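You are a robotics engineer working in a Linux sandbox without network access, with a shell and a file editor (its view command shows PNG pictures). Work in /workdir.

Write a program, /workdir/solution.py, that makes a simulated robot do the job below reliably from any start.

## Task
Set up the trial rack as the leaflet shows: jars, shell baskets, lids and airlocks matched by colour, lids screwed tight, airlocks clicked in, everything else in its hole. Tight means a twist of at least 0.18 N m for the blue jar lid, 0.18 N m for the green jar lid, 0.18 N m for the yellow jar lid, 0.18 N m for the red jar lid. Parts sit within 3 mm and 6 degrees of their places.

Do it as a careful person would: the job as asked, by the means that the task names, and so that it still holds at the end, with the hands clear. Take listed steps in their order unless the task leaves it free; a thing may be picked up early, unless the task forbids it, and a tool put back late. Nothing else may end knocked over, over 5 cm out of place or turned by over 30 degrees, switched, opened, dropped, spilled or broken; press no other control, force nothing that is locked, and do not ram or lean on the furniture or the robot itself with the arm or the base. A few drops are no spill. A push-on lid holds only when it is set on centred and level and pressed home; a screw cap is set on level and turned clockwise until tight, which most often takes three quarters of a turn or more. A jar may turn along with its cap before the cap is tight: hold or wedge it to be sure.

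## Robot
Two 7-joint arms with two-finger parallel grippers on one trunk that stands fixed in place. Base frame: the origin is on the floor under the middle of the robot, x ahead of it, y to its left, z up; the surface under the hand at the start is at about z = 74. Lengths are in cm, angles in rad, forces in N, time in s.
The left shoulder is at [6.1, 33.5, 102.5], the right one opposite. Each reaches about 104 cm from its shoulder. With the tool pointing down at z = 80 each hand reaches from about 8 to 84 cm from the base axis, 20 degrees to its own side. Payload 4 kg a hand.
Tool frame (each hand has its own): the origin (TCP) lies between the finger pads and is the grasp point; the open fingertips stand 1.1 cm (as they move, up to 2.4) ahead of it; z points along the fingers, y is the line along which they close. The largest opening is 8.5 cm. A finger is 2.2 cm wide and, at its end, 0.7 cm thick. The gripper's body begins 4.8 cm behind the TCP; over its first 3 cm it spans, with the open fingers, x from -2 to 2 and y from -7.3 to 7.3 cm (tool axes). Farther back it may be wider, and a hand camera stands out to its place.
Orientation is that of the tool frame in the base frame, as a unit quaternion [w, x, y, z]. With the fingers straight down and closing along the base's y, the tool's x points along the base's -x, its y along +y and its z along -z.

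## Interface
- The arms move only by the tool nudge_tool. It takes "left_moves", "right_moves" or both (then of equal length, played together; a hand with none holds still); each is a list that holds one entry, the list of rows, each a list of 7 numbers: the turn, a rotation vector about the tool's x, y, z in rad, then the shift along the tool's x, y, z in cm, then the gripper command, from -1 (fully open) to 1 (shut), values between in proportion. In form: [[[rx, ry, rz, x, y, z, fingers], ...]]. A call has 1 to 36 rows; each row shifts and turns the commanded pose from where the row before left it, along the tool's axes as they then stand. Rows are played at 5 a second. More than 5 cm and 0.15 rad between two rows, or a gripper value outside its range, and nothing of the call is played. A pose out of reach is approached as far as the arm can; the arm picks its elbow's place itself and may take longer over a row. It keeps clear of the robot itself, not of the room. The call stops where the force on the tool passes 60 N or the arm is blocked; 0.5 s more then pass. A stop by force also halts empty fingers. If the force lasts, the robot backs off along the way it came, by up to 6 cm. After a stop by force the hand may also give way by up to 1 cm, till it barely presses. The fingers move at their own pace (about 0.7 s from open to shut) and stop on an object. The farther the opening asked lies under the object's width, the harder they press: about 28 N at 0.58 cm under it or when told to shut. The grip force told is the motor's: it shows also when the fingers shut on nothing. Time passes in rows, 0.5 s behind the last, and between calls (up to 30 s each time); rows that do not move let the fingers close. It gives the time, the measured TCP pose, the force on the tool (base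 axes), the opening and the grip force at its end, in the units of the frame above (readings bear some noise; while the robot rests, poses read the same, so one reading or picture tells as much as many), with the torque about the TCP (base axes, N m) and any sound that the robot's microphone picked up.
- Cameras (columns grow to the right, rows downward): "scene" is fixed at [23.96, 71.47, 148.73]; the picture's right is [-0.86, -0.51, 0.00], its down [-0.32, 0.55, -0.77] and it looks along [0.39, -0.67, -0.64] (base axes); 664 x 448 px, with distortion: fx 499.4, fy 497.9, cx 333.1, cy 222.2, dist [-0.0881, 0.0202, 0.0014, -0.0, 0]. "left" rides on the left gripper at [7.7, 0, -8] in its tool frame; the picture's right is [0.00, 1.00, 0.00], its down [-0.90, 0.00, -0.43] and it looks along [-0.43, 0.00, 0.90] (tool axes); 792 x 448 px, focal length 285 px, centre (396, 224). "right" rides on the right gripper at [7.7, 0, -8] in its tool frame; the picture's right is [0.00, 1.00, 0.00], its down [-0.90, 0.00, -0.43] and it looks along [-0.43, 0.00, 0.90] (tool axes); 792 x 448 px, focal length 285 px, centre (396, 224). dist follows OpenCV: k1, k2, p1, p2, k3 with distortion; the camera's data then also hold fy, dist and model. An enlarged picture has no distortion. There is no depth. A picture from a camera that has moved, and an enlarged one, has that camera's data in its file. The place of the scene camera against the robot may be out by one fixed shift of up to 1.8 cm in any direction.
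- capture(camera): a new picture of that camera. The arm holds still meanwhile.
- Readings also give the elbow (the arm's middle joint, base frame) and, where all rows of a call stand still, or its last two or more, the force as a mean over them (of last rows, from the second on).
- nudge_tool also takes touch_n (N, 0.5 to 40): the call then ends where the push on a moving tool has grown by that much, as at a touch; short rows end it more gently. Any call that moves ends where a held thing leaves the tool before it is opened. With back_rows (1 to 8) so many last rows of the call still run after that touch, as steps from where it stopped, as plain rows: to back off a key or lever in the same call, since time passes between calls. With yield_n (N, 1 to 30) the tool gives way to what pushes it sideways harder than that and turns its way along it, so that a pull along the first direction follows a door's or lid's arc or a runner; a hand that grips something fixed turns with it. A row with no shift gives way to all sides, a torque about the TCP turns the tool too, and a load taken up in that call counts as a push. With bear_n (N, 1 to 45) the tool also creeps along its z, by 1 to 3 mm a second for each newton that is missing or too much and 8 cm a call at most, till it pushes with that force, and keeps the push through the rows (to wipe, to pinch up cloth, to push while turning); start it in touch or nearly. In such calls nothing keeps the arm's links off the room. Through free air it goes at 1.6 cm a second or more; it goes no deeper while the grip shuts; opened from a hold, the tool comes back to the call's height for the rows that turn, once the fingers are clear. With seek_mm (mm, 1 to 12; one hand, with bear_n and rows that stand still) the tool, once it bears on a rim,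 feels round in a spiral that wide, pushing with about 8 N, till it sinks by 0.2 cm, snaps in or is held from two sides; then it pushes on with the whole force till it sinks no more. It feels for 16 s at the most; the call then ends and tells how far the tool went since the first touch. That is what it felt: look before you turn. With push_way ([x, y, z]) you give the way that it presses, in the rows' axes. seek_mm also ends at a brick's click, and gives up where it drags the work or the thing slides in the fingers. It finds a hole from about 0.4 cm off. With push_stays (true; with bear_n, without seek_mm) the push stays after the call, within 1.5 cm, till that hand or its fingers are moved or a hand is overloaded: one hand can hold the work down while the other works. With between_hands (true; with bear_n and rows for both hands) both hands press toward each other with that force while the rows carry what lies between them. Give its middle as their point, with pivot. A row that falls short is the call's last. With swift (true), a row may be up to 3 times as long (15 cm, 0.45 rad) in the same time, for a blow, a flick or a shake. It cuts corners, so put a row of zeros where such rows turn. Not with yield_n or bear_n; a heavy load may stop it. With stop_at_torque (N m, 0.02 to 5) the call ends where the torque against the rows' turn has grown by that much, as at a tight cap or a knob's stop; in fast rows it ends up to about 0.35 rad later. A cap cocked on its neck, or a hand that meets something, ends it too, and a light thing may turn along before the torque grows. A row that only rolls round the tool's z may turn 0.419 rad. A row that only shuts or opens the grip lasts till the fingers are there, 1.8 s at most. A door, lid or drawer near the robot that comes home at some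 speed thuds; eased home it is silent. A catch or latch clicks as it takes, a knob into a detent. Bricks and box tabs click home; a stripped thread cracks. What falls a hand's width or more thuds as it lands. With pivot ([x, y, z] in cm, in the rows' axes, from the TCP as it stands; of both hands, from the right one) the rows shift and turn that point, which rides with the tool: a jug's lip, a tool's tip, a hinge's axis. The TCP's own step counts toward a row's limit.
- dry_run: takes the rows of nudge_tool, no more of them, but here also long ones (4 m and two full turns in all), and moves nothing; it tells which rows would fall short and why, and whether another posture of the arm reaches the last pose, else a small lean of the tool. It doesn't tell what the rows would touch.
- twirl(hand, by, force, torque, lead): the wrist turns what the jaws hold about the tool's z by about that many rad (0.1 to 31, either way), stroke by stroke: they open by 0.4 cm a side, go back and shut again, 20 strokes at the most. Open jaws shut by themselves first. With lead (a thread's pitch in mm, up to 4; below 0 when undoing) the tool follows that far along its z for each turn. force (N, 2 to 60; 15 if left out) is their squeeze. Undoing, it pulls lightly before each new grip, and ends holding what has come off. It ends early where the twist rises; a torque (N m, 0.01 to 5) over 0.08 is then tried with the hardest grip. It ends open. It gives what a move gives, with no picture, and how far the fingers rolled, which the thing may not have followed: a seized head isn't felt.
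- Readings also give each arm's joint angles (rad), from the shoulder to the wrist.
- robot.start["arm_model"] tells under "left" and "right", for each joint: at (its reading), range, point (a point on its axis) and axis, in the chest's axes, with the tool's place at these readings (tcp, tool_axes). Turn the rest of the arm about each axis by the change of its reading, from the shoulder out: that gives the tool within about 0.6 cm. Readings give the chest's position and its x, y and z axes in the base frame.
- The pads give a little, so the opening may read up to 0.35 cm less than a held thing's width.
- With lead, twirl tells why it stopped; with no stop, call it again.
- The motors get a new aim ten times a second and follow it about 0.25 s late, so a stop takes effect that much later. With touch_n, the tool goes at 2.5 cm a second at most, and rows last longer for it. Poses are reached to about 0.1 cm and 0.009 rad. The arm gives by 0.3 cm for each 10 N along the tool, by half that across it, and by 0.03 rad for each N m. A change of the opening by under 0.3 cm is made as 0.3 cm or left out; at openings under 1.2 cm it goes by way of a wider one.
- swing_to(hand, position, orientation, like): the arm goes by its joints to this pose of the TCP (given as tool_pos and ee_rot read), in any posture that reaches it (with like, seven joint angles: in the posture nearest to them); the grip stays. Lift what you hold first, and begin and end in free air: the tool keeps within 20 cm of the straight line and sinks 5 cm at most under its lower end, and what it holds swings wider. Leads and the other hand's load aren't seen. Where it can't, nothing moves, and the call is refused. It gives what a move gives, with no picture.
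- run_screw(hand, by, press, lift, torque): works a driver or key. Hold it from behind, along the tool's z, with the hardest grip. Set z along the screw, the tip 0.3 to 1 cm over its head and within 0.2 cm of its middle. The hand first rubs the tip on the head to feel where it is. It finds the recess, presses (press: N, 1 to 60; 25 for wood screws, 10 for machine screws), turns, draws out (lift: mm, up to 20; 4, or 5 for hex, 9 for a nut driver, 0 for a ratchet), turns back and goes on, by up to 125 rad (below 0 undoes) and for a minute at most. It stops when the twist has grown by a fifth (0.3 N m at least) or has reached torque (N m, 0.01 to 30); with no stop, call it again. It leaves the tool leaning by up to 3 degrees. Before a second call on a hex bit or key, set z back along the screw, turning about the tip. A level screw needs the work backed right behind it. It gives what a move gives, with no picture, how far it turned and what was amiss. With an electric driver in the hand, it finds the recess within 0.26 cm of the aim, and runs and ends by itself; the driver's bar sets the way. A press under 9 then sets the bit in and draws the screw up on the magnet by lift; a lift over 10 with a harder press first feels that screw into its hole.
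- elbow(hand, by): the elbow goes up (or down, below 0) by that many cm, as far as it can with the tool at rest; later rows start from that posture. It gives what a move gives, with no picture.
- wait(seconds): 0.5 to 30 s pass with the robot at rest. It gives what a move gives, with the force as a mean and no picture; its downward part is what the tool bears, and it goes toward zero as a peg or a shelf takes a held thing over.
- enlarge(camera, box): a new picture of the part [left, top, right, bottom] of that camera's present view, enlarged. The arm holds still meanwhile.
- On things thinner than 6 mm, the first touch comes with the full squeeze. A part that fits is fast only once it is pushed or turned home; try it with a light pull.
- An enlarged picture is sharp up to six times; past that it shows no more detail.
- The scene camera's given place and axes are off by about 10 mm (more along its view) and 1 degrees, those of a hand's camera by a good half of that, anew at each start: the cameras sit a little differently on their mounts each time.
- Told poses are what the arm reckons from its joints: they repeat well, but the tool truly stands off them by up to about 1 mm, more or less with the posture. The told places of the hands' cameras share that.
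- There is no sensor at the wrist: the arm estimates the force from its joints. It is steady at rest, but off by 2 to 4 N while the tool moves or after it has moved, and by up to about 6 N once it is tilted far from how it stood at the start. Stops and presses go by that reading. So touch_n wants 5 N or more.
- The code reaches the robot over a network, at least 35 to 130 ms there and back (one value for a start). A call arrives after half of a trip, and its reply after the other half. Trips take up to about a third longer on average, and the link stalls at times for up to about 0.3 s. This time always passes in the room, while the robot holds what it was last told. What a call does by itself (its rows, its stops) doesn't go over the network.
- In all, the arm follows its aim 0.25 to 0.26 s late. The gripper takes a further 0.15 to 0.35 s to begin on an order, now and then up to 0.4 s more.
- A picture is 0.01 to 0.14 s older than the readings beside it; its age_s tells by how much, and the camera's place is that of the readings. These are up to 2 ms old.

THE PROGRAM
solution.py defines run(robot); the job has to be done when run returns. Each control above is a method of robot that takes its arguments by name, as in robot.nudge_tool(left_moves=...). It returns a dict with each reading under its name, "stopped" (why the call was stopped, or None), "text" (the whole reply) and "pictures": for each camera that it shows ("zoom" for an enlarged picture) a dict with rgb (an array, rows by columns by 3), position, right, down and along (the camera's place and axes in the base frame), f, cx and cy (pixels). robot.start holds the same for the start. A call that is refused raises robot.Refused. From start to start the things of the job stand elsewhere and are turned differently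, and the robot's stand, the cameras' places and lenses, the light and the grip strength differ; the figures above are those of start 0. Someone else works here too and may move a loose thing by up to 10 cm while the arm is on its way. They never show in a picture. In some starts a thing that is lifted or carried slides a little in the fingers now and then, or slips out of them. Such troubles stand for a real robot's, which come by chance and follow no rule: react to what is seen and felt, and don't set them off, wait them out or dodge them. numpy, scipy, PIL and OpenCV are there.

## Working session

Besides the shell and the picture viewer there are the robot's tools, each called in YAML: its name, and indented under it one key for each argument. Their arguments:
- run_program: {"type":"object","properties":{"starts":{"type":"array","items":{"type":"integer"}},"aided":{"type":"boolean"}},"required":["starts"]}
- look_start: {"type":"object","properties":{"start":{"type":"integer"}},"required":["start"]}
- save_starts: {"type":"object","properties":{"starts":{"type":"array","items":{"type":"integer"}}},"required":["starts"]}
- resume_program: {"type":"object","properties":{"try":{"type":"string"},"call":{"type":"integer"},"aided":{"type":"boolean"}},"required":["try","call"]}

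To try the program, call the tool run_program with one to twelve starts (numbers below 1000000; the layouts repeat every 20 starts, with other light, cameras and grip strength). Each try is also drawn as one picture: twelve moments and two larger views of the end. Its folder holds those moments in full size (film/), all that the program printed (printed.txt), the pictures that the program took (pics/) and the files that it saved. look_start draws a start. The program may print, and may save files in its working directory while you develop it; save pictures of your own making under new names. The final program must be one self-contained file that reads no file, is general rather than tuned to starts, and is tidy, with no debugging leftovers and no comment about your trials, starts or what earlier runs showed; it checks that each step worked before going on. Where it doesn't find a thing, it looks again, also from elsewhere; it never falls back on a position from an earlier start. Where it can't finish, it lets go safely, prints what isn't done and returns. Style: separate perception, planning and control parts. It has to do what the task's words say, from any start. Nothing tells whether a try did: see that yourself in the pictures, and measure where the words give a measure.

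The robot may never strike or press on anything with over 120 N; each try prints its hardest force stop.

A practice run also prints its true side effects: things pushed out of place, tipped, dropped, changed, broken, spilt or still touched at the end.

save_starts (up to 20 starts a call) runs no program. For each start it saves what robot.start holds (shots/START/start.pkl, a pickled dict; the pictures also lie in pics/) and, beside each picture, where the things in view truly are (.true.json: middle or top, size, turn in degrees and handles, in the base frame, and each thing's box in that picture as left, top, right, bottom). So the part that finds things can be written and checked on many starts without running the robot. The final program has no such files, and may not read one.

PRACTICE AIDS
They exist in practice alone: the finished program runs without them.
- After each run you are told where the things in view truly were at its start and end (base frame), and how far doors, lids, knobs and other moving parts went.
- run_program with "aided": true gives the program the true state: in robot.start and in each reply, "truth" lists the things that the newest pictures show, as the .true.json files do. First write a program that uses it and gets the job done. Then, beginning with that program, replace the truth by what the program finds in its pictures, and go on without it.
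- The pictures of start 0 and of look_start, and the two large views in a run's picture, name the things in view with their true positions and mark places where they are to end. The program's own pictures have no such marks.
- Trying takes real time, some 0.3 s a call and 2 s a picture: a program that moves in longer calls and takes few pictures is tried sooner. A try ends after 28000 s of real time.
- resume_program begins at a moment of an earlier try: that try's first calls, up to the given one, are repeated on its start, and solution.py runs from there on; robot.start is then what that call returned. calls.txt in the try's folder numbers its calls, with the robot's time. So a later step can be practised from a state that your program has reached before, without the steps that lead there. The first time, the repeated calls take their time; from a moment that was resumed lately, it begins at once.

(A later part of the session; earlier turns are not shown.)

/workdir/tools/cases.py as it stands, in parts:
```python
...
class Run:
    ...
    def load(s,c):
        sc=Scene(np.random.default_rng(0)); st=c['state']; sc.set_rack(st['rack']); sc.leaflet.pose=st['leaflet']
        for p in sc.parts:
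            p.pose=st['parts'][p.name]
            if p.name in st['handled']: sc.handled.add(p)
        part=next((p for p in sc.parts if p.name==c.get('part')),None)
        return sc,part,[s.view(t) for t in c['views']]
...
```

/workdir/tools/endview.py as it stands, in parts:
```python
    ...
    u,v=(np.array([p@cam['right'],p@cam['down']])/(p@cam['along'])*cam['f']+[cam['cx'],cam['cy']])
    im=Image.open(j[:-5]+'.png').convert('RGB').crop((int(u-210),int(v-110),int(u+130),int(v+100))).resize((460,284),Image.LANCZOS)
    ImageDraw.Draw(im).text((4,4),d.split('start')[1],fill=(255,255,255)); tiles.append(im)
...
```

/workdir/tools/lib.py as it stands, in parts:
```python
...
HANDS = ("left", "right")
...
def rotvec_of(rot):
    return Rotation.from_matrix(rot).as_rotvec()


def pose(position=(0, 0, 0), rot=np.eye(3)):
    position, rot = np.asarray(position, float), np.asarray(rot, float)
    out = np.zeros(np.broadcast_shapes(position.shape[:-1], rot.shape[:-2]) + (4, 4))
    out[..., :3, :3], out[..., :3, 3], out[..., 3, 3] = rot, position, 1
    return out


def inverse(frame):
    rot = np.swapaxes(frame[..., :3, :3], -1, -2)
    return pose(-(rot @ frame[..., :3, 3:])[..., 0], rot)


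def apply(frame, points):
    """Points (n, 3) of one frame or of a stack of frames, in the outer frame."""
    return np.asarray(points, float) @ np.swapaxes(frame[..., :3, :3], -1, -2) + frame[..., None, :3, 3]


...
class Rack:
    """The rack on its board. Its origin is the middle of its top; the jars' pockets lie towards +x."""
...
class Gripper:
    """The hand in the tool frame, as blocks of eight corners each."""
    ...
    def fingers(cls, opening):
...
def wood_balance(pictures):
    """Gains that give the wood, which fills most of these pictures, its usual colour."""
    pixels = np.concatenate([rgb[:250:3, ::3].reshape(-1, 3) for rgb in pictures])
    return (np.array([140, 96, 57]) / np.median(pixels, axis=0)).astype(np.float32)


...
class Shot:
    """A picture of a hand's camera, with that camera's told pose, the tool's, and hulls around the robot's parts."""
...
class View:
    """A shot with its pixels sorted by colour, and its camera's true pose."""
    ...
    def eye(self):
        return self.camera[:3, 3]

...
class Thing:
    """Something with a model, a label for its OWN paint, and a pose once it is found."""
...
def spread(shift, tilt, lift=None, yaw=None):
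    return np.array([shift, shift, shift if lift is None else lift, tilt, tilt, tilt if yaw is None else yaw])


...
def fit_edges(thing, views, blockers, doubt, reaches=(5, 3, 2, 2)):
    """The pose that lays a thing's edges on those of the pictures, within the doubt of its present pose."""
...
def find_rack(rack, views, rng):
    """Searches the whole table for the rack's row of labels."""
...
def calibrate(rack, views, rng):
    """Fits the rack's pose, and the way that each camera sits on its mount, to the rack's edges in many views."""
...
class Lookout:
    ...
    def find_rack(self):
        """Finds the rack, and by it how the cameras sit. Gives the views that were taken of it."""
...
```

View /tmp/end.png

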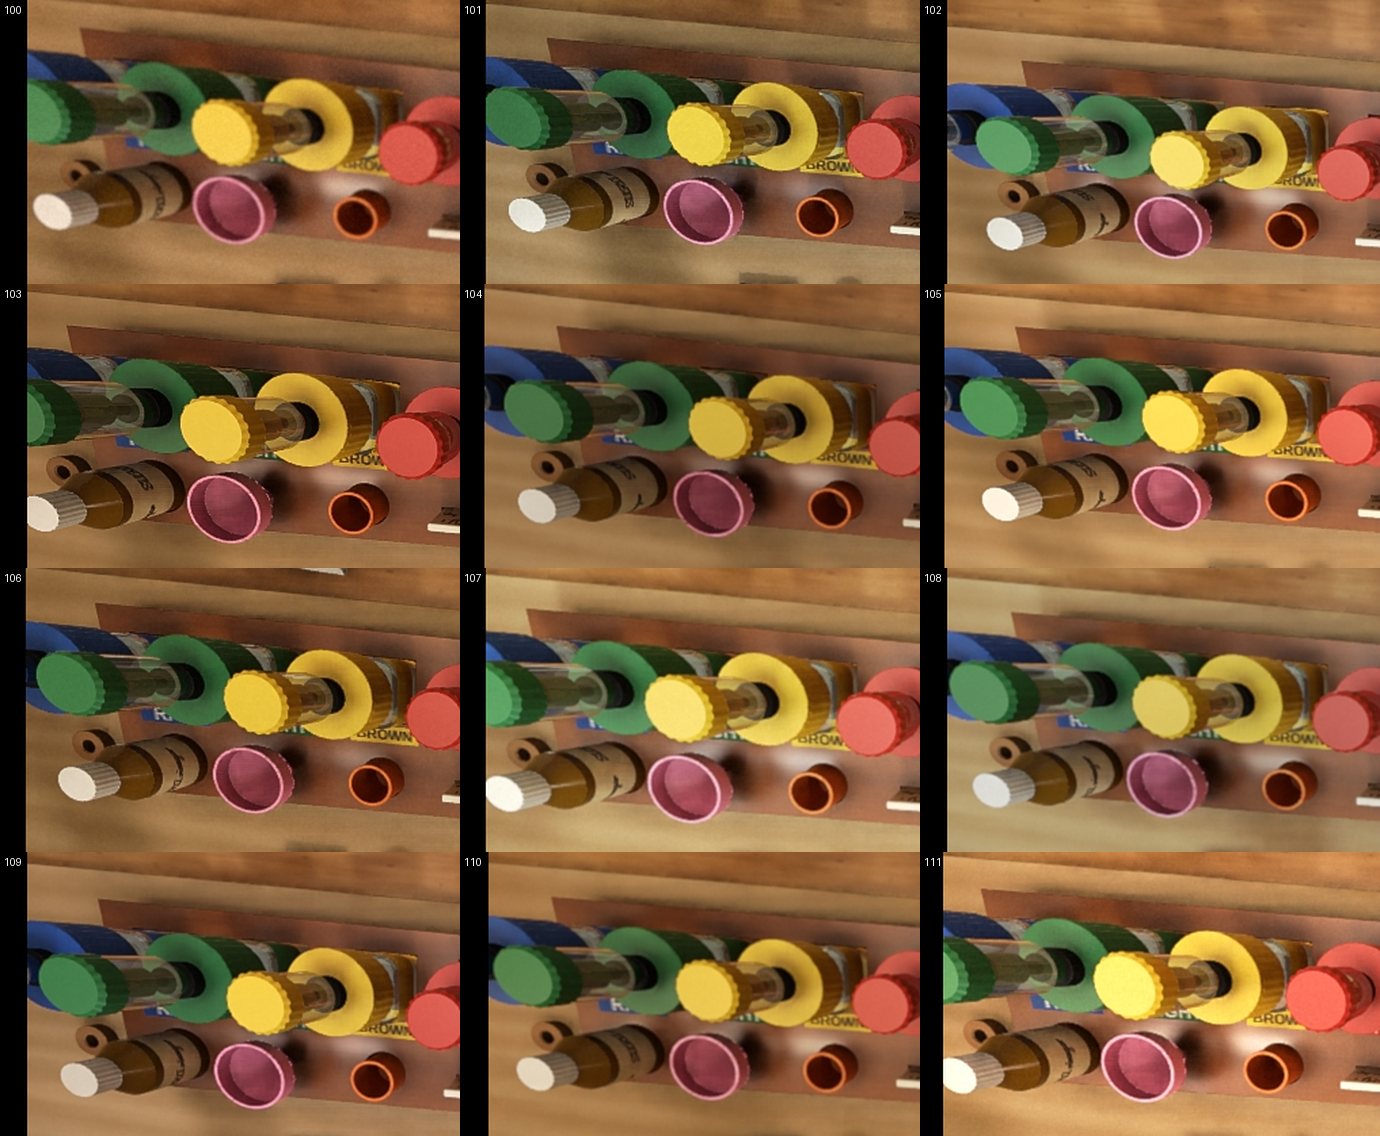

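run_program:
  starts: [112,113,114,115,116,117,118,119,132,133,134,136]

```text
start 112: the program ran to its end; ended at 1374 s after 491 calls; force stops 0; side effects: none; picture: runs/025_start112/film.png
truly, at the start (base frame, cm): blue trial jar middle [58.0, -13.0, 78.9], turned -90.0 degrees; blue shell basket middle [53.4, 50.7, 78.5], turned 124.0 degrees; green trial jar middle [63.4, 32.3, 78.9], turned -38.0 degrees; green shell basket middle [50.0, -21.0, 78.5], turned -90.0 degrees; yellow trial jar middle [60.2, 42.9, 78.9], turned -102.0 degrees; yellow shell basket middle [49.5, -13.0, 78.5], turned -90.0 degrees; red trial jar middle [58.0, -21.0, 78.9], turned -90.0 degrees; red shell basket middle [50.0, 41.0, 78.5], turned -90.0 degrees; small vinegar bottle middle [71.4, -17.8, 76.1], turned -87.0 degrees; small pink funnel middle [31.4, 9.2, 76.9], turned -33.0 degrees; dosing cup middle [33.7, 21.3, 77.2], turned 123.0 degrees; batch marker middle [39.0, 14.0, 77.9], turned -90.0 degrees; blue jar lid middle [43.0, 40.6, 76.8], turned 71.0 degrees; blue airlock middle [71.5, -27.4, 75.4], turned 98.0 degrees; green jar lid middle [30.6, -18.9, 76.5], turned -39.0 degrees; green airlock middle [62.8, 53.4, 78.0], turned 16.0 degrees
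truly, at the end (base frame, cm): blue trial jar middle [57.1, 22.8, 79.7], turned -90.0 degrees; green trial jar middle [57.0, 14.2, 79.7], turned 1.0 degrees; green shell basket middle [57.0, 14.2, 81.5], turned -86.0 degrees; yellow trial jar middle [57.0, 5.8, 79.7], turned -90.0 degrees; yellow shell basket middle [57.0, 5.8, 81.5], turned -91.0 degrees; red trial jar middle [57.0, -2.8, 79.7], turned -90.0 degrees; red shell basket middle [57.1, -2.7, 81.5], turned -84.0 degrees; small vinegar bottle middle [49.7, 23.0, 80.4], turned -44.0 degrees; small pink funnel middle [49.5, 14.6, 78.8], turned -29.0 degrees; dosing cup middle [49.6, 6.1, 78.0], turned 130.0 degrees; batch marker middle [49.6, -2.5, 78.7], turned -90.0 degrees; blue jar lid middle [57.1, 22.8, 84.4], turned -111.0 degrees; blue airlock middle [57.1, 22.8, 88.4], turned 171.0 degrees; green jar lid middle [57.0, 14.2, 84.4], turned 40.0 degrees; green airlock middle [57.0, 14.2, 88.4], turned 15.0 degrees; yellow jar lid middle [57.0, 5.8, 84.4], turned 94.0 degrees
The trial rack is set up.

start 113: the program ran to its end; ended at 1420 s after 530 calls; force stops 0; side effects: none; picture: runs/025_start113/film.png
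truly, at the start (base frame, cm): blue trial jar middle [63.2, -18.9, 78.9], turned -112.0 degrees; blue shell basket middle [48.2, 46.1, 78.5], turned -135.0 degrees; green trial jar middle [58.0, 28.0, 78.9], turned -90.0 degrees; green shell basket middle [50.0, -26.0, 78.5], turned -90.0 degrees; yellow trial jar middle [58.0, 36.0, 78.9], turned -90.0 degrees; yellow shell basket middle [49.5, -18.0, 78.5], turned -90.0 degrees; red trial jar middle [58.0, -26.0, 78.9], turned -90.0 degrees; red shell basket middle [50.0, 36.0, 78.5], turned -90.0 degrees; small vinegar bottle middle [40.2, -11.0, 79.6], turned 124.0 degrees; small pink funnel middle [34.0, 5.9, 77.8], turned -3.0 degrees; dosing cup middle [68.8, 20.9, 75.7], turned 85.0 degrees; batch marker middle [39.0, 9.0, 77.9], turned -90.0 degrees; blue jar lid middle [40.9, 37.9, 76.8], turned -170.0 degrees; blue airlock middle [56.0, -31.6, 78.0], turned 89.0 degrees; green jar lid middle [37.0, -19.3, 76.8], turned 117.0 degrees; green airlock middle [70.9, 48.8, 75.4], turned -90.0 degrees
truly, at the end (base frame, cm): blue trial jar middle [57.1, 17.7, 79.7], turned -91.0 degrees; green trial jar middle [57.1, 9.3, 79.7], turned -90.0 degrees; green shell basket middle [57.0, 9.3, 81.5], turned -88.0 degrees; yellow trial jar middle [57.1, 0.7, 79.7], turned -90.0 degrees; yellow shell basket middle [57.0, 0.7, 81.5], turned -94.0 degrees; red trial jar middle [57.1, -7.7, 79.7], turned -91.0 degrees; red shell basket middle [57.1, -7.8, 81.5], turned -95.0 degrees; small vinegar bottle middle [49.8, 18.1, 80.4], turned 117.0 degrees; small pink funnel middle [49.7, 9.5, 78.8], turned 3.0 degrees; dosing cup middle [49.6, 1.0, 78.0], turned -147.0 degrees; batch marker middle [49.6, -7.6, 78.7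], turned -90.0 degrees; blue jar lid middle [57.1, 17.7, 84.4], turned 17.0 degrees; blue airlock middle [57.1, 17.7, 88.4], turned 88.0 degrees; green jar lid middle [57.1, 9.3, 84.4], turned -57.0 degrees; green airlock middle [57.1, 9.3, 88.4], turned -156.0 degrees; yellow jar lid middle [57.1, 0.7, 84.4], turned 150.0 degrees
The trial rack is set up.

start 114: the program ran to its end; ended at 1451 s after 534 calls; force stops 0; side effects: none; picture: runs/025_start114/film.png
truly, at the start (base frame, cm): blue trial jar middle [63.2, -22.1, 78.9], turned 19.0 degrees; blue shell basket middle [49.9, 39.3, 78.5], turned -5.0 degrees; green trial jar middle [63.0, 23.0, 78.9], turned -90.0 degrees; green shell basket middle [55.0, -31.0, 78.5], turned -90.0 degrees; yellow trial jar middle [63.0, 31.0, 78.9], turned -90.0 degrees; yellow shell basket middle [49.6, -23.7, 78.5], turned -68.0 degrees; red trial jar middle [65.8, -32.6, 78.9], turned 155.0 degrees; red shell basket middle [49.7, 30.5, 78.5], turned 145.0 degrees; small vinegar bottle middle [40.3, -19.7, 79.6], turned 117.0 degrees; small pink funnel middle [37.3, -4.3, 77.8], turned 89.0 degrees; dosing cup middle [37.5, 4.4, 77.2], turned 135.0 degrees; batch marker middle [44.0, 4.0, 77.9], turned -90.0 degrees; blue jar lid middle [40.5, 32.8, 76.8], turned -136.0 degrees; blue airlock middle [67.6, -52.5, 75.4], turned -173.0 degrees; green jar lid middle [35.8, -29.0, 76.6], turned -95.0 degrees; green airlock middle [67.6, 42.6, 78.0], turned -99.0 degrees
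truly, at the end (base frame, cm): blue trial jar middle [62.0, 12.8, 79.7], turned 0.0 degrees; blue shell basket middle [62.1, 12.8, 81.5], turned -6.0 degrees; green trial jar middle [62.0, 4.2, 79.7], turned -90.0 degrees; green shell basket middle [62.0, 4.2, 81.5], turned -94.0 degrees; yellow trial jar middle [62.0, -4.3, 79.7], turned -91.0 degrees; yellow shell basket middle [62.0, -4.4, 81.5], turned -69.0 degrees; red trial jar middle [62.0, -12.7, 79.7], turned -180.0 degrees; red shell basket middle [61.9, -12.7, 81.5], turned 142.0 degrees; small vinegar bottle middle [54.6, 13.0, 80.4], turned 117.0 degrees; small pink funnel middle [54.6, 4.5, 78.8], turned 96.0 degrees; dosing cup middle [54.5, -4.0, 78.0], turned 139.0 degrees; batch marker middle [54.5, -12.5, 78.7], turned -90.0 degrees; blue jar lid middle [62.0, 12.8, 84.4], turned 49.0 degrees; blue airlock middle [62.0, 12.8, 88.4], turned -33.0 degrees; green jar lid middle [62.0, 4.2, 84.4], turned 27.0 degrees; green airlock middle [62.0, 4.2, 88.4], turned -100.0 degrees
Looking again: the right hand did not get through (stopped in row 5 (right hand): the held thing left the tool; the commanded pose is now the measured one).
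The trial rack is set up.

start 115: the program ran to its end; ended at 1462 s after 556 calls; force stops 0; side effects: none; picture: runs/025_start115/film.png
truly, at the start (base frame, cm): blue trial jar middle [58.0, -28.0, 78.9], turned -90.0 degrees; blue shell basket middle [45.8, 32.9, 78.5], turned -178.0 degrees; green trial jar middle [61.8, 17.5, 78.9], turned 137.0 degrees; green shell basket middle [48.1, -36.6, 78.5], turned 175.0 degrees; yellow trial jar middle [58.0, 26.0, 78.9], turned -90.0 degrees; yellow shell basket middle [49.5, -28.0, 78.5], turned -90.0 degrees; red trial jar middle [65.5, -37.0, 78.6], turned 127.0 degrees; red shell basket middle [50.0, 26.0, 78.5], turned -90.0 degrees; small vinegar bottle middle [41.4, -13.9, 79.6], turned 123.0 degrees; small pink funnel middle [31.0, -0.4, 76.9], turned -126.0 degrees; dosing cup middle [34.9, -9.7, 77.2], turned -158.0 degrees; batch marker middle [39.0, -1.0, 77.9], turned -90.0 degrees; blue jar lid middle [38.3, 29.6, 76.8], turned -25.0 degrees; blue airlock middle [59.9, -47.4, 78.0], turned -70.0 degrees; green jar lid middle [42.9, -27.7, 76.8], turned -8.0 degrees; green airlock middle [63.1, 44.5, 75.4], turned -179.0 degrees
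truly, at the end (base frame, cm): blue trial jar middle [57.0, 7.8, 79.7], turned -90.0 degrees; blue shell basket middle [57.0, 7.8, 81.5], turned -156.0 degrees; green trial jar middle [57.1, -0.7, 79.7], turned 179.0 degrees; green shell basket middle [57.1, -0.7, 81.5], turned 174.0 degrees; yellow trial jar middle [57.1, -9.3, 79.7], turned 1.0 degrees; yellow shell basket middle [57.0, -9.3, 81.5], turned -85.0 degrees; red trial jar middle [57.1, -17.7, 79.7], turned 91.0 degrees; red shell basket middle [57.0, -17.6, 81.5], turned -90.0 degrees; small vinegar bottle middle [49.6, 8.0, 80.4], turned 120.0 degrees; small pink funnel middle [49.7, -0.4, 78.8], turned -123.0 degrees; dosing cup middle [49.6, -8.9, 78.0], turned -159.0 degrees; batch marker middle [49.6, -17.4, 78.7], turned -90.0 degrees; blue jar lid middle [57.0, 7.8, 84.4], turned 153.0 degrees; blue airlock middle [57.0, 7.8, 88.4], turned -71.0 degrees; green jar lid middle [57.1, -0.7, 84.4], turned 176.0 degrees; green airlock middle [57.1, -0.7, 88.4], turned 142.0 degrees
Looking again: the left hand did not get through (stopped in row 5 (left hand): the held thing left the tool; the commanded pose is now the measured one).
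Looking again: the left hand did not get through (stopped in row 6 (left hand): the held thing left the tool; the commanded pose is now the measured one).
The trial rack is set up.

start 116: the program ran to its end; ended at 1469 s after 564 calls; force stops 0; side effects: none; picture: runs/025_start116/film.png
truly, at the start (base frame, cm): blue trial jar middle [66.0, -33.3, 76.5], turned -5.0 degrees; blue shell basket middle [37.8, 33.1, 78.5], turned -102.0 degrees; green trial jar middle [55.0, 11.7, 78.9], turned -101.0 degrees; green shell basket middle [42.9, -42.7, 78.5], turned -101.0 degrees; yellow trial jar middle [53.0, 21.0, 78.9], turned -90.0 degrees; yellow shell basket middle [44.5, -33.0, 78.5], turned -90.0 degrees; red trial jar middle [54.1, -40.9, 78.9], turned -5.0 degrees; red shell basket middle [38.9, 23.6, 78.5], turned 106.0 degrees; small vinegar bottle middle [28.8, -25.5, 79.6], turned 153.0 degrees; small pink funnel middle [31.5, -14.9, 77.8], turned -14.0 degrees; dosing cup middle [30.9, 7.8, 77.2], turned -167.0 degrees; batch marker middle [34.0, -6.0, 77.9], turned -90.0 degrees; blue jar lid middle [30.0, 26.9, 76.8], turned -128.0 degrees; blue airlock middle [55.4, -52.0, 78.0], turned 114.0 degrees; green jar lid middle [36.0, -33.0, 76.8], turned -90.0 degrees; green airlock middle [53.8, 33.3, 78.0], turned 115.0 degrees
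truly, at the end (base frame, cm): blue trial jar middle [52.1, 2.7, 79.7], turned -90.0 degrees; blue shell basket middle [52.1, 2.7, 81.5], turned -109.0 degrees; green trial jar middle [52.0, -5.8, 79.7], turned -91.0 degrees; green shell basket middle [52.0, -5.9, 81.5], turned -99.0 degrees; yellow trial jar middle [51.9, -14.3, 79.7], turned -92.0 degrees; yellow shell basket middle [51.9, -14.4, 81.5], turned -99.0 degrees; red trial jar middle [51.8, -22.7, 79.7], turned 1.0 degrees; red shell basket middle [51.8, -22.7, 81.5], turned 146.0 degrees; small vinegar bottle middle [44.6, 3.0, 80.4], turned 148.0 degrees; small pink funnel middle [44.5, -5.5, 78.8], turned -13.0 degrees; dosing cup middle [44.5, -14.0, 78.0], turned -168.0 degrees; batch marker middle [44.3, -22.4, 78.7], turned -90.0 degrees; blue jar lid middle [52.1, 2.7, 84.4], turned 54.0 degrees; blue airlock middle [52.1, 2.7, 88.4], turned 107.0 degrees; green jar lid middle [52.0, -5.8, 84.4], turned 90.0 degrees; green airlock middle [52.0, -5.8, 88.4], turned 115.0 degrees
Looking again: there is no way to set the blue jar down.
The trial rack is set up.

start 117: the program ran to its end; ended at 1333 s after 499 calls; force stops 0; side effects: none; picture: runs/025_start117/film.png
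truly, at the start (base frame, cm): blue trial jar middle [63.0, -18.0, 78.9], turned -90.0 degrees; blue shell basket middle [50.1, 47.9, 78.5], turned -9.0 degrees; green trial jar middle [66.5, 28.7, 78.9], turned 70.0 degrees; green shell basket middle [53.6, -26.2, 78.5], turned -37.0 degrees; yellow trial jar middle [63.0, 36.0, 78.9], turned -90.0 degrees; yellow shell basket middle [47.7, -11.7, 78.5], turned -89.0 degrees; red trial jar middle [62.6, -27.2, 78.9], turned -90.0 degrees; red shell basket middle [55.0, 36.0, 78.5], turned -90.0 degrees; small vinegar bottle middle [44.6, -33.4, 79.6], turned 90.0 degrees; small pink funnel middle [38.7, 1.9, 77.8], turned 67.0 degrees; dosing cup middle [37.2, 10.8, 77.2], turned -67.0 degrees; batch marker middle [44.0, 9.0, 77.9], turned -90.0 degrees; blue jar lid middle [44.2, 39.6, 76.8], turned 150.0 degrees; blue airlock middle [65.4, -35.3, 78.0], turned -39.0 degrees; green jar lid middle [35.7, -21.6, 76.5], turned -28.0 degrees; green airlock middle [70.0, 49.0, 77.1], turned -175.0 degrees
truly, at the end (base frame, cm): blue trial jar middle [62.0, 17.8, 79.7], turned -89.0 degrees; green trial jar middle [62.0, 9.3, 79.7], turned 90.0 degrees; green shell basket middle [62.0, 9.4, 81.5], turned -40.0 degrees; yellow trial jar middle [62.0, 0.7, 79.7], turned -89.0 degrees; yellow shell basket middle [62.0, 0.7, 81.5], turned -89.0 degrees; red trial jar middle [62.0, -7.8, 79.7], turned -90.0 degrees; red shell basket middle [62.1, -7.8, 81.5], turned -87.0 degrees; small vinegar bottle middle [54.7, 18.1, 80.4], turned 84.0 degrees; small pink funnel middle [54.7, 9.5, 78.8], turned 67.0 degrees; dosing cup middle [54.5, 1.1, 78.0], turned -65.0 degrees; batch marker middle [54.6, -7.5, 78.7],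 turned -91.0 degrees; blue jar lid middle [62.0, 17.8, 84.4], turned -30.0 degrees; blue airlock middle [62.0, 17.8, 88.4], turned -40.0 degrees; green jar lid middle [62.0, 9.3, 84.4], turned 85.0 degrees; green airlock middle [62.0, 9.3, 88.4], turned -179.0 degrees; yellow jar lid middle [62.0, 0.7, 84.4], turned 86.0 degrees
Looking again: the yellow basket is not where it was.
The trial rack is set up.

start 118: the program ran to its end; ended at 1420 s after 529 calls; force stops 0; side effects: none; picture: runs/025_start118/film.png
truly, at the start (base frame, cm): blue trial jar middle [71.9, -32.4, 78.9], turned 173.0 degrees; blue shell basket middle [59.8, 36.8, 78.5], turned -95.0 degrees; green trial jar middle [73.0, 18.0, 78.9], turned -90.0 degrees; green shell basket middle [64.0, -41.2, 78.5], turned 85.0 degrees; yellow trial jar middle [73.0, 26.0, 78.9], turned -90.0 degrees; yellow shell basket middle [63.9, -29.8, 78.5], turned 112.0 degrees; red trial jar middle [81.2, -34.7, 78.5], turned 108.0 degrees; red shell basket middle [65.0, 26.0, 78.5], turned -90.0 degrees; small vinegar bottle middle [57.2, -20.6, 79.6], turned -125.0 degrees; small pink funnel middle [45.6, 0.9, 76.9], turned -15.0 degrees; dosing cup middle [48.3, 10.0, 77.2], turned 165.0 degrees; batch marker middle [54.0, -1.0, 77.9], turned -90.0 degrees; blue jar lid middle [45.6, 26.9, 76.5], turned -16.0 degrees; blue airlock middle [80.3, -43.9, 77.1], turned 67.0 degrees; green jar lid middle [52.0, -28.0, 76.8], turned 95.0 degrees; green airlock middle [72.2, 37.2, 78.0], turned -161.0 degrees
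truly, at the end (base frame, cm): blue trial jar middle [72.1, 7.7, 79.7], turned 178.0 degrees; blue shell basket middle [72.0, 7.8, 81.5], turned -90.0 degrees; green trial jar middle [72.1, -0.8, 79.7], turned -91.0 degrees; green shell basket middle [72.1, -0.9, 81.5], turned 81.0 degrees; yellow trial jar middle [72.1, -9.3, 79.7], turned -90.0 degrees; yellow shell basket middle [72.0, -9.3, 81.5], turned 112.0 degrees; red trial jar middle [72.1, -17.8, 79.7], turned 90.0 degrees; red shell basket middle [72.1, -17.7, 81.5], turned -94.0 degrees; small vinegar bottle middle [64.7, 8.0, 80.4], turned -124.0 degrees; small pink funnel middle [64.7, -0.6, 78.8], turned -13.0 degrees; dosing cup middle [64.6, -9.0, 78.0], turned 171.0 degrees; batch marker middle [64.6, -17.6, 78.7], turned -90.0 degrees; blue jar lid middle [72.1, 7.7, 84.4], turned -132.0 degrees; blue airlock middle [72.1, 7.7, 88.4], turned 75.0 degrees; green jar lid middle [72.1, -0.8, 84.4], turned -78.0 degrees; green airlock middle [72.1, -0.8, 88.4], turned -162.0 degrees
The trial rack is set up.

start 119: the program ran to its end; ended at 1372 s after 525 calls; force stops 0; side effects: none; picture: runs/025_start119/film.png
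truly, at the start (base frame, cm): blue trial jar middle [63.0, -28.0, 78.9], turned -90.0 degrees; blue shell basket middle [57.4, 43.2, 76.0], turned 56.0 degrees; green trial jar middle [65.2, 17.4, 78.9], turned 103.0 degrees; green shell basket middle [58.7, -41.2, 78.5], turned 165.0 degrees; yellow trial jar middle [67.2, 25.4, 78.9], turned 110.0 degrees; yellow shell basket middle [53.4, -31.4, 78.5], turned 149.0 degrees; red trial jar middle [66.3, -34.4, 78.9], turned 180.0 degrees; red shell basket middle [49.3, 25.4, 78.5], turned 107.0 degrees; small vinegar bottle middle [38.5, -26.5, 79.6], turned 171.0 degrees; small pink funnel middle [44.4, -11.5, 77.8], turned -84.0 degrees; dosing cup middle [39.4, 7.7, 77.2], turned 27.0 degrees; batch marker middle [44.0, -1.0, 77.9], turned -90.0 degrees; blue jar lid middle [41.0, 31.9, 76.8], turned 94.0 degrees; blue airlock middle [69.9, -49.6, 77.1], turned -54.0 degrees; green jar lid middle [46.0, -28.0, 76.8], turned -90.0 degrees; green airlock middle [63.0, 34.0, 78.0], turned -90.0 degrees
truly, at the end (base frame, cm): blue trial jar middle [62.1, 7.7, 79.7], turned -90.0 degrees; blue shell basket middle [62.1, 7.7, 81.5], turned 13.0 degrees; green trial jar middle [62.0, -0.8, 79.7], turned 91.0 degrees; green shell basket middle [62.1, -0.8, 81.5], turned 170.0 degrees; yellow trial jar middle [62.0, -9.3, 79.7], turned 90.0 degrees; yellow shell basket middle [62.0, -9.3, 81.5], turned 154.0 degrees; red trial jar middle [62.0, -17.8, 79.7], turned -178.0 degrees; red shell basket middle [62.0, -17.8, 81.5], turned 102.0 degrees; small vinegar bottle middle [54.6, 8.1, 80.4], turned 176.0 degrees; small pink funnel middle [54.6, -0.5, 78.8], turned -83.0 degrees; dosing cup middle [54.7,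 -9.0, 78.0], turned 19.0 degrees; batch marker middle [54.6, -17.6, 78.7], turned -90.0 degrees; blue jar lid middle [62.1, 7.7, 84.4], turned -90.0 degrees; blue airlock middle [62.1, 7.7, 88.4], turned -54.0 degrees; green jar lid middle [62.0, -0.8, 84.4], turned 87.0 degrees; green airlock middle [62.0, -0.8, 88.4], turned -92.0 degrees
Looking again: the fingers met something on their way to the green lid.
The trial rack is set up.

start 132: the program ran to its end; ended at 1497 s after 573 calls; force stops 0; side effects: none; picture: runs/025_start132/film.png
truly, at the start (base frame, cm): blue trial jar middle [58.0, -13.0, 78.9], turned -90.0 degrees; blue shell basket middle [53.4, 50.7, 78.5], turned 125.0 degrees; green trial jar middle [63.4, 32.3, 78.9], turned -38.0 degrees; green shell basket middle [50.0, -21.0, 78.5], turned -90.0 degrees; yellow trial jar middle [60.2, 42.9, 78.9], turned -102.0 degrees; yellow shell basket middle [49.5, -13.0, 78.5], turned -90.0 degrees; red trial jar middle [58.0, -21.0, 78.9], turned -90.0 degrees; red shell basket middle [50.0, 41.0, 78.5], turned -90.0 degrees; small vinegar bottle middle [71.4, -17.8, 76.1], turned -87.0 degrees; small pink funnel middle [31.4, 9.2, 76.9], turned -33.0 degrees; dosing cup middle [33.7, 21.3, 77.2], turned 123.0 degrees; batch marker middle [39.0, 14.0, 77.9], turned -90.0 degrees; blue jar lid middle [43.0, 40.6, 76.8], turned 71.0 degrees; blue airlock middle [71.5, -27.3, 75.4], turned 98.0 degrees; green jar lid middle [30.6, -18.9, 76.5], turned -39.0 degrees; green airlock middle [62.8, 53.4, 78.0], turned 16.0 degrees
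truly, at the end (base frame, cm): blue trial jar middle [57.0, 22.7, 79.7], turned -90.0 degrees; green trial jar middle [57.0, 14.2, 79.7], turned 0.0 degrees; green shell basket middle [57.1, 14.2, 81.5], turned -97.0 degrees; yellow trial jar middle [57.0, 5.7, 79.7], turned -92.0 degrees; yellow shell basket middle [56.9, 5.8, 81.5], turned -97.0 degrees; red trial jar middle [56.9, -2.8, 79.7], turned -90.0 degrees; red shell basket middle [56.9, -2.7, 81.5], turned -90.0 degrees; small vinegar bottle middle [49.6, 23.0, 80.4], turned -26.0 degrees; small pink funnel middle [49.6, 14.6, 78.8], turned -38.0 degrees; dosing cup middle [49.6, 6.0, 78.0], turned 129.0 degrees; batch marker middle [49.4, -2.5, 78.7], turned -90.0 degrees; blue jar lid middle [57.0, 22.7, 84.4], turned -112.0 degrees; blue airlock middle [57.0, 22.7, 88.4], turned 168.0 degrees; green jar lid middle [57.0, 14.2, 84.4], turned 161.0 degrees; green airlock middle [57.0, 14.2, 88.4], turned 11.0 degrees; yellow jar lid middle [57.0, 5.7, 84.4], turned 89.0 degrees
Looking again: the right hand did not get through (stopped in row 4 (right hand): the held thing left the tool; the commanded pose is now the measured one).
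Looking again: there is no way to set the bottle down.
The trial rack is set up.

start 133: the program ran to its end; ended at 1419 s after 504 calls; force stops 0; side effects: none; picture: runs/025_start133/film.png
truly, at the start (base frame, cm): blue trial jar middle [63.2, -18.9, 78.9], turned -112.0 degrees; blue shell basket middle [48.2, 46.1, 78.5], turned -135.0 degrees; green trial jar middle [58.0, 28.0, 78.9], turned -90.0 degrees; green shell basket middle [50.0, -26.0, 78.5], turned -90.0 degrees; yellow trial jar middle [58.0, 36.0, 78.9], turned -90.0 degrees; yellow shell basket middle [49.5, -18.0, 78.5], turned -90.0 degrees; red trial jar middle [58.0, -26.0, 78.9], turned -90.0 degrees; red shell basket middle [50.0, 36.0, 78.5], turned -90.0 degrees; small vinegar bottle middle [40.2, -11.0, 79.6], turned 124.0 degrees; small pink funnel middle [34.0, 5.9, 77.8], turned -3.0 degrees; dosing cup middle [68.8, 20.9, 75.7], turned 85.0 degrees; batch marker middle [39.0, 9.0, 77.9], turned -90.0 degrees; blue jar lid middle [40.9, 37.9, 76.8], turned -170.0 degrees; blue airlock middle [56.0, -31.6, 78.0], turned 89.0 degrees; green jar lid middle [37.0, -19.3, 76.8], turned 117.0 degrees; green airlock middle [70.9, 48.8, 75.4], turned -90.0 degrees
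truly, at the end (base frame, cm): blue trial jar middle [57.1, 17.8, 79.7], turned -88.0 degrees; blue shell basket middle [57.1, 17.8, 81.5], turned -128.0 degrees; green trial jar middle [57.0, 9.3, 79.7], turned -91.0 degrees; green shell basket middle [57.0, 9.2, 81.5], turned -90.0 degrees; yellow trial jar middle [57.0, 0.7, 79.7], turned -90.0 degrees; yellow shell basket middle [57.0, 0.8, 81.5], turned -89.0 degrees; red trial jar middle [57.0, -7.7, 79.7], turned -91.0 degrees; red shell basket middle [57.0, -7.7, 81.5], turned -101.0 degrees; small vinegar bottle middle [49.7, 17.9, 80.4], turned 130.0 degrees; small pink funnel middle [49.6, 9.5, 78.8], turned 1.0 degrees; dosing cup middle [49.5, 1.0, 78.0], turned -149.0 degrees; batch marker middle [49.6, -7.4, 78.7], turned -90.0 degrees; blue jar lid middle [57.1, 17.8, 84.4], turned 12.0 degrees; blue airlock middle [57.1, 17.8, 88.4], turned 91.0 degrees; green jar lid middle [57.0, 9.3, 84.4], turned -69.0 degrees; green airlock middle [57.1, 9.3, 88.4], turned -61.0 degrees
The trial rack is set up.

start 134: the program ran to its end; ended at 1442 s after 546 calls; force stops 0; side effects: none; picture: runs/025_start134/film.png
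truly, at the start (base frame, cm): blue trial jar middle [63.2, -22.1, 78.9], turned 19.0 degrees; blue shell basket middle [49.9, 39.3, 78.5], turned -5.0 degrees; green trial jar middle [63.0, 23.0, 78.9], turned -90.0 degrees; green shell basket middle [55.0, -31.0, 78.5], turned -90.0 degrees; yellow trial jar middle [63.0, 31.0, 78.9], turned -90.0 degrees; yellow shell basket middle [49.6, -23.7, 78.5], turned -68.0 degrees; red trial jar middle [65.8, -32.6, 78.9], turned 155.0 degrees; red shell basket middle [49.7, 30.5, 78.5], turned 145.0 degrees; small vinegar bottle middle [40.3, -19.7, 79.6], turned 117.0 degrees; small pink funnel middle [37.3, -4.3, 77.8], turned 89.0 degrees; dosing cup middle [37.5, 4.4, 77.2], turned 135.0 degrees; batch marker middle [44.0, 4.0, 77.9], turned -90.0 degrees; blue jar lid middle [40.5, 32.8, 76.8], turned -136.0 degrees; blue airlock middle [67.6, -52.4, 75.4], turned -173.0 degrees; green jar lid middle [35.8, -29.0, 76.6], turned -95.0 degrees; green airlock middle [67.6, 42.6, 78.0], turned -99.0 degrees
truly, at the end (base frame, cm): blue trial jar middle [62.1, 12.8, 79.7], turned 0.0 degrees; green trial jar middle [62.1, 4.2, 79.7], turned -90.0 degrees; green shell basket middle [62.1, 4.1, 81.5], turned -94.0 degrees; yellow trial jar middle [62.0, -4.2, 79.7], turned -88.0 degrees; yellow shell basket middle [62.0, -4.2, 81.5], turned -66.0 degrees; red trial jar middle [62.1, -12.7, 79.7], turned -180.0 degrees; red shell basket middle [62.1, -12.8, 81.5], turned 149.0 degrees; small vinegar bottle middle [54.7, 13.0, 80.4], turned 122.0 degrees; small pink funnel middle [54.6, 4.5, 78.8], turned 96.0 degrees; dosing cup middle [54.6, -4.0, 78.0], turned 137.0 degrees; batch marker middle [54.7, -12.5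, 78.7], turned -90.0 degrees; blue jar lid middle [62.1, 12.8, 84.4], turned 42.0 degrees; blue airlock middle [62.1, 12.8, 88.4], turned -34.0 degrees; green jar lid middle [62.1, 4.2, 84.4], turned 23.0 degrees; green airlock middle [62.1, 4.2, 88.4], turned -102.0 degrees; yellow jar lid middle [62.0, -4.2, 84.4], turned 86.0 degrees
Looking again: the left hand did not get through (stopped in row 4 (left hand): the held thing left the tool; the commanded pose is now the measured one).
Looking again: the blue airlock is not where it was.
The trial rack is set up.

start 136: the program ran to its end; ended at 1597 s after 606 calls; force stops 0; side effects: none; picture: runs/025_start136/film.png
truly, at the start (base frame, cm): blue trial jar middle [66.0, -33.3, 76.5], turned -5.0 degrees; blue shell basket middle [37.8, 33.1, 78.5], turned -102.0 degrees; green trial jar middle [55.0, 11.7, 78.9], turned -101.0 degrees; green shell basket middle [42.9, -42.7, 78.5], turned -101.0 degrees; yellow trial jar middle [53.0, 21.0, 78.9], turned -90.0 degrees; yellow shell basket middle [44.5, -33.0, 78.5], turned -90.0 degrees; red trial jar middle [54.1, -40.9, 78.9], turned -5.0 degrees; red shell basket middle [38.9, 23.6, 78.5], turned 106.0 degrees; small vinegar bottle middle [28.8, -25.5, 79.6], turned 153.0 degrees; small pink funnel middle [31.5, -14.9, 77.8], turned -14.0 degrees; dosing cup middle [30.9, 7.8, 77.2], turned -167.0 degrees; batch marker middle [34.0, -6.0, 77.9], turned -90.0 degrees; blue jar lid middle [30.0, 26.9, 76.8], turned -128.0 degrees; blue airlock middle [55.4, -52.0, 78.0], turned 114.0 degrees; green jar lid middle [36.0, -33.0, 76.8], turned -90.0 degrees; green airlock middle [53.8, 33.3, 78.0], turned 115.0 degrees
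truly, at the end (base frame, cm): blue trial jar middle [52.1, 2.8, 79.7], turned -2.0 degrees; green trial jar middle [52.0, -5.8, 79.7], turned -92.0 degrees; green shell basket middle [52.1, -5.8, 81.5], turned -95.0 degrees; yellow trial jar middle [52.0, -14.3, 79.7], turned -91.0 degrees; yellow shell basket middle [52.0, -14.2, 81.5], turned -89.0 degrees; red trial jar middle [51.8, -22.8, 79.7], turned -1.0 degrees; red shell basket middle [51.9, -22.8, 81.5], turned 143.0 degrees; small vinegar bottle middle [44.6, 3.0, 80.4], turned 150.0 degrees; small pink funnel middle [44.7, -5.5, 78.8], turned -16.0 degrees; dosing cup middle [44.6, -14.0, 78.0], turned -171.0 degrees; batch marker middle [44.4, -22.4, 78.7], turned -91.0 degrees; blue jar lid middle [52.1, 2.8, 84.4], turned 54.0 degrees; blue airlock middle [52.1, 2.8, 88.4], turned 114.0 degrees; green jar lid middle [52.1, -5.8, 84.4], turned 86.0 degrees; green airlock middle [52.1, -5.8, 88.4], turned 109.0 degrees; yellow jar lid middle [52.0, -14.3, 84.4], turned 87.0 degrees
Looking again: there is no way to set the blue jar down.
Looking again: the fingers met something on their way to the blue jar.
The trial rack is set up.
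```

```bash
cd /workdir; sed -i 's/(int(u-210),int(v-110),int(u+130),int(v+100))).resize((460,284)/(int(u-170),int(v-90),int(u+250),int(v+110))).resize((460,219)/; s/284\*/219*/g' tools/endview.py; python3 tools/endview.py 025; python3 - <<'EOF'
import pickle,glob,numpy as np
for d in sorted(glob.glob('/workdir/runs/021_*')):
    C=pickle.load(open(d+'/cases.pkl','rb'))
    if d.endswith('69'): print(list(C[0]['truth']), C[0]['truth'].get('trial rack'))
    out=[];last=None
    for c in C:
        t=c['truth'].get('trial rack')
        if t:
            v=(*t['centre'][:2],t['yaw'])
            if v!=last: out.append((c['n'],c.get('part'),v)); last=v
    print(d[-2:],out)
EOF
```

```text
['blue trial jar', 'blue shell basket', 'green trial jar', 'green shell basket', 'yellow trial jar', 'yellow shell basket', 'red trial jar', 'red shell basket', 'small vinegar bottle', 'small pink funnel', 'dosing cup', 'batch marker', 'blue jar lid', 'blue airlock', 'green jar lid', 'green airlock'] None
69 []
74 []
80 []
81 []
82 []
83 []
84 []
88 []
92 []
93 []
96 []
98 []
```

View /tmp/end.png

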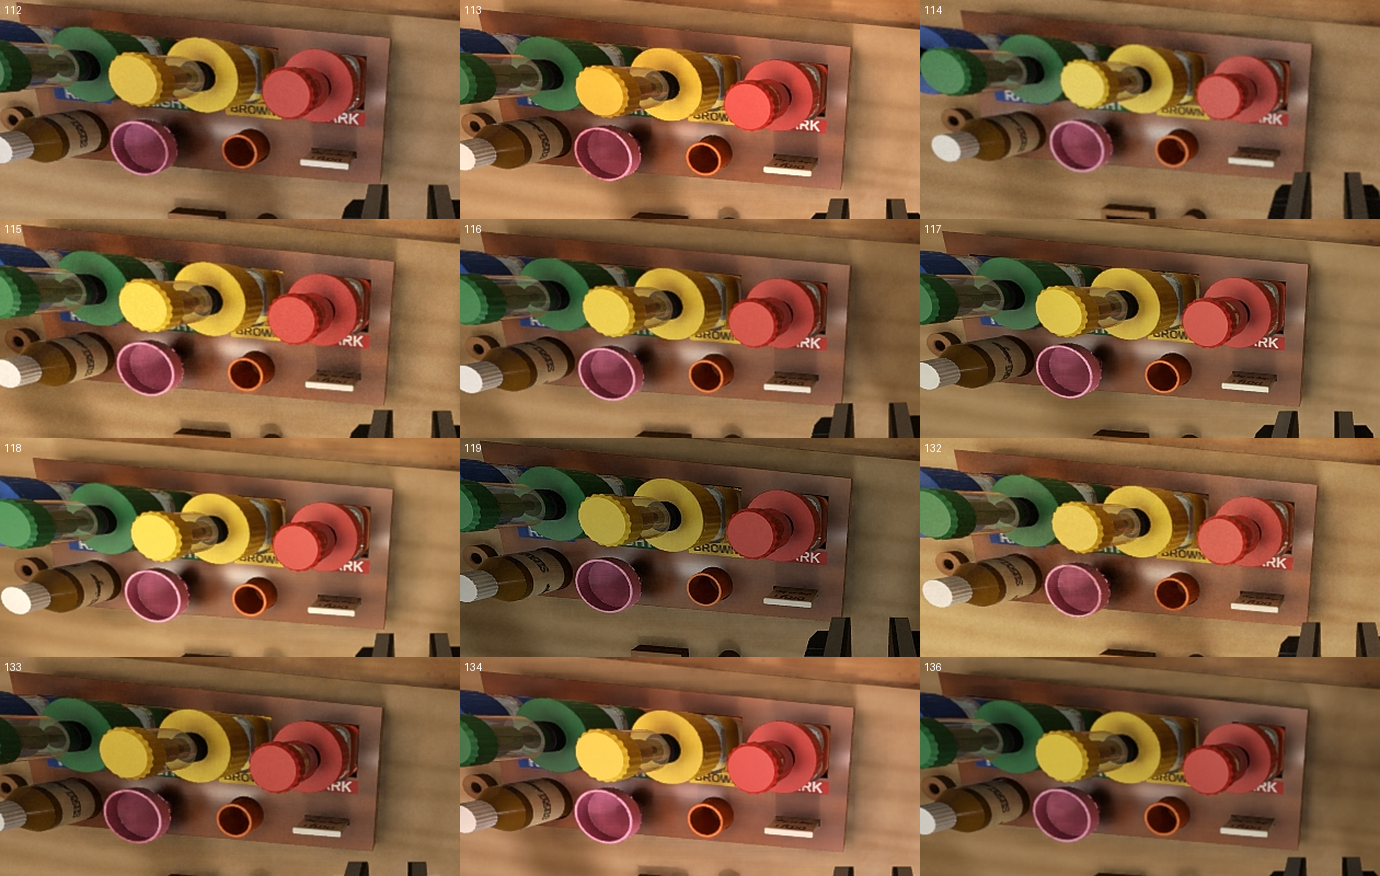

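```bash
cd /workdir; python3 - <<'EOF'
import pickle,glob,numpy as np
for d in sorted(glob.glob('/workdir/runs/021_*')):
    C=pickle.load(open(d+'/cases.pkl','rb'))
    R=C[-1]['state']['rack']; 
    def first_last(name):
        L=[c['truth'][name]['centre'] for c in C if name in c['truth'] and abs(c['truth'][name]['centre'][2]-79.7)<.06 and abs(c['truth'][name]['centre'][0]-R[0,3]-3)<.6]
        return L[0][:2],L[-1][:2]
    print(d[-2:],'rack at start',R[:2,3].round(2),'yaw %.2f'%np.degrees(np.arctan2(R[1,0],R[0,0])),'blue',first_last('blue trial jar'),'red',first_last('red trial jar'))
EOF
```

```text
69 rack at start [48.95 -0.08] yaw -0.06 blue ([52.0, 12.7], [52.1, 12.7]) red ([51.9, -12.7], [52.0, -12.7])
74 rack at start [58.93 -0.1 ] yaw 0.02 blue ([62.1, 12.7], [62.2, 12.8]) red ([62.1, -12.8], [61.9, -12.8])
80 rack at start [58.93 -4.98] yaw 0.03 blue ([62.0, 7.8], [62.0, 7.8]) red ([62.0, -17.7], [62.0, -17.8])
81 rack at start [58.91  0.07] yaw 0.07 blue ([62.0, 12.8], [62.0, 12.8]) red ([61.9, -12.7], [62.0, -12.8])
82 rack at start [59.05 -5.09] yaw -0.03 blue ([62.0, 7.8], [62.1, 7.8]) red ([62.0, -17.7], [62.0, -17.7])
83 rack at start [5.899e+01 3.000e-02] yaw 0.08 blue ([61.9, 12.8], [62.1, 12.7]) red ([62.0, -12.7], [61.9, -12.7])
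84 rack at start [53.89  5.  ] yaw -0.09 blue ([57.1, 17.8], [57.0, 17.8]) red ([57.0, -7.8], [57.0, -7.7])
88 rack at start [53.98  9.94] yaw -0.03 blue ([57.0, 22.8], [57.1, 22.7]) red ([57.0, -2.8], [57.0, -2.8])
92 rack at start [54. 10.] yaw -0.02 blue ([56.9, 22.8], [57.0, 22.8]) red ([56.9, -2.7], [57.0, -2.7])
93 rack at start [54.    5.11] yaw 0.08 blue ([57.0, 17.8], [57.0, 17.8]) red ([57.1, -7.7], [57.1, -7.7])
96 rack at start [ 48.97 -10.02] yaw -0.08 blue ([52.0, 2.7], [52.1, 2.8]) red ([52.0, -22.7], [52.0, -22.8])
98 rack at start [68.95 -4.95] yaw 0.07 blue ([72.0, 7.7], [72.1, 7.8]) red ([72.1, -17.8], [71.9, -17.7])
```

```bash
cd /workdir/tools; cat > t_rackmove.py <<'EOF'
from lib import *
import sys,glob,json
from PIL import Image
for d in sys.argv[1:]:
    js=sorted(glob.glob(f'/workdir/runs/{d}/pics/*.json'),key=lambda s:int(s.split('/')[-1].split('_')[0]))
    js=[j for j in js if j.endswith(('left.json','right.json')) and not j.split('/')[-1].startswith('000')]
    def shot(j):
        c=json.load(open(j)); c['rgb']=np.array(Image.open(j[:-5]+'.png').convert('RGB')); hand='left' if 'left' in j.split('/')[-1] else 'right'
        told=pose(c['position'],Rotation.from_matrix(np.transpose([c[w] for w in('right','down','along')])).as_matrix()); tool=told@inverse(Gripper.CAMERA)
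        return Shot(hand,c,told,tool,np.concatenate([apply(tool,Gripper.fingers(o).reshape(-1,8,3)) for o in(1.4,4,6.5)]))
    S=[shot(j) for j in js[:14]]; bal={h:wood_balance([s.picture['rgb'] for s in S[2:] if s.hand==h][:2]) for h in HANDS}
    V=[View(s,bal[s.hand],np.eye(4)) for s in S]; rng=np.random.default_rng(0); rack=Thing('rack',Rack())
    rack.pose=find_rack(rack,V[:2],rng); rack.pose,mounts,n=calibrate(rack,V[2:],rng)
    out=[]
    for j in js[14:]:
        s=shot(j); v=View(s,bal[s.hand],mounts[s.hand])
        p,ev=fit_edges(rack,[v],[],spread(0.3,0.002,0.05,0.02),(8,6,4,3,2))
        if ev.fitting>130: out.append(f"{j.split('/')[-1].split('_')[0]}:{np.degrees(rotvec_of(p[:3,:3]@rack.pose[:3,:3].T)[2]):.1f}")
    print(d,' '.join(out)); print([l.split()[0] for l in open(f'/workdir/runs/{d}/calls.txt') if 'twirl' in l])
EOF
./py t_rackmove.py 024_start100 025_start116
```

```text
024_start100 052:-0.0 060:0.1 067:0.1 083:0.0 092:0.0 108:-0.1 115:-0.1 153:0.0 159:0.0 165:-0.0 172:0.1 179:0.1 184:-0.1 195:-0.1 197:0.0 202:0.0 204:-0.1 206:0.1 212:0.1 214:0.1 220:0.1 222:-0.1 228:-0.0 275:0.1 282:0.1 287:0.0 295:-0.1 298:0.1 305:0.1 311:0.1 316:0.1 324:-0.9 336:-1.0 341:-1.0 347:-1.0 352:-1.1 360:-1.0 396:-1.0 404:-1.2 415:-1.1 418:-1.1 423:-1.1 427:-1.1 453:-1.1 465:-1.1 473:-1.1 484:-1.2 492:-1.1 504:-1.1 509:-1.1 538:-1.1 549:-1.2 554:-1.2 560:-1.3 566:-1.2 577:-0.8 584:-1.0 597:-1.0 602:-1.2 614:-0.8 626:-0.9 632:-0.9 637:-1.2 639:-1.2 645:-1.3 647:-1.0 652:-1.0 654:-1.0 660:-0.9 663:-1.1
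['251', '252', '278', '279', '312', '313', '354', '355']
025_start116 052:0.0 060:-0.0 067:0.0 076:0.1 083:0.0 090:-0.0 096:-0.1 103:-0.1 110:-0.1 135:-0.1 137:-0.0 139:0.0 141:0.0 143:-0.0 145:0.0 149:0.0 151:0.0 155:-0.0 157:0.1 160:-0.0 185:0.0 191:0.0 206:-0.0 212:-0.0 218:-0.1 224:0.0 230:0.0 236:-0.0 242:-0.1 249:-0.1 285:0.1 292:0.0 297:0.1 305:-0.1 310:-0.1 317:-0.0 323:-0.0 328:-0.0 336:-0.1 347:0.0 354:0.0 359:-0.1 367:-0.6 390:-0.6 398:-0.8 409:-0.5 414:-0.6 423:-0.6 434:-0.6 437:-0.6 445:-0.6 459:-0.8 464:-0.8 472:-0.7 483:-0.8 492:-0.7 497:-0.6 503:-0.9 509:-0.8 527:-0.7 538:-0.7 543:-0.7 564:-0.7 570:-0.7 576:-0.5 582:-0.5 587:-0.8 589:-0.8 593:-0.5 595:-0.8 597:-0.6 602:-0.6 604:-0.6 611:-0.5 613:-0.7
['261', '262', '290', '291', '319', '320', '348', '349']
```

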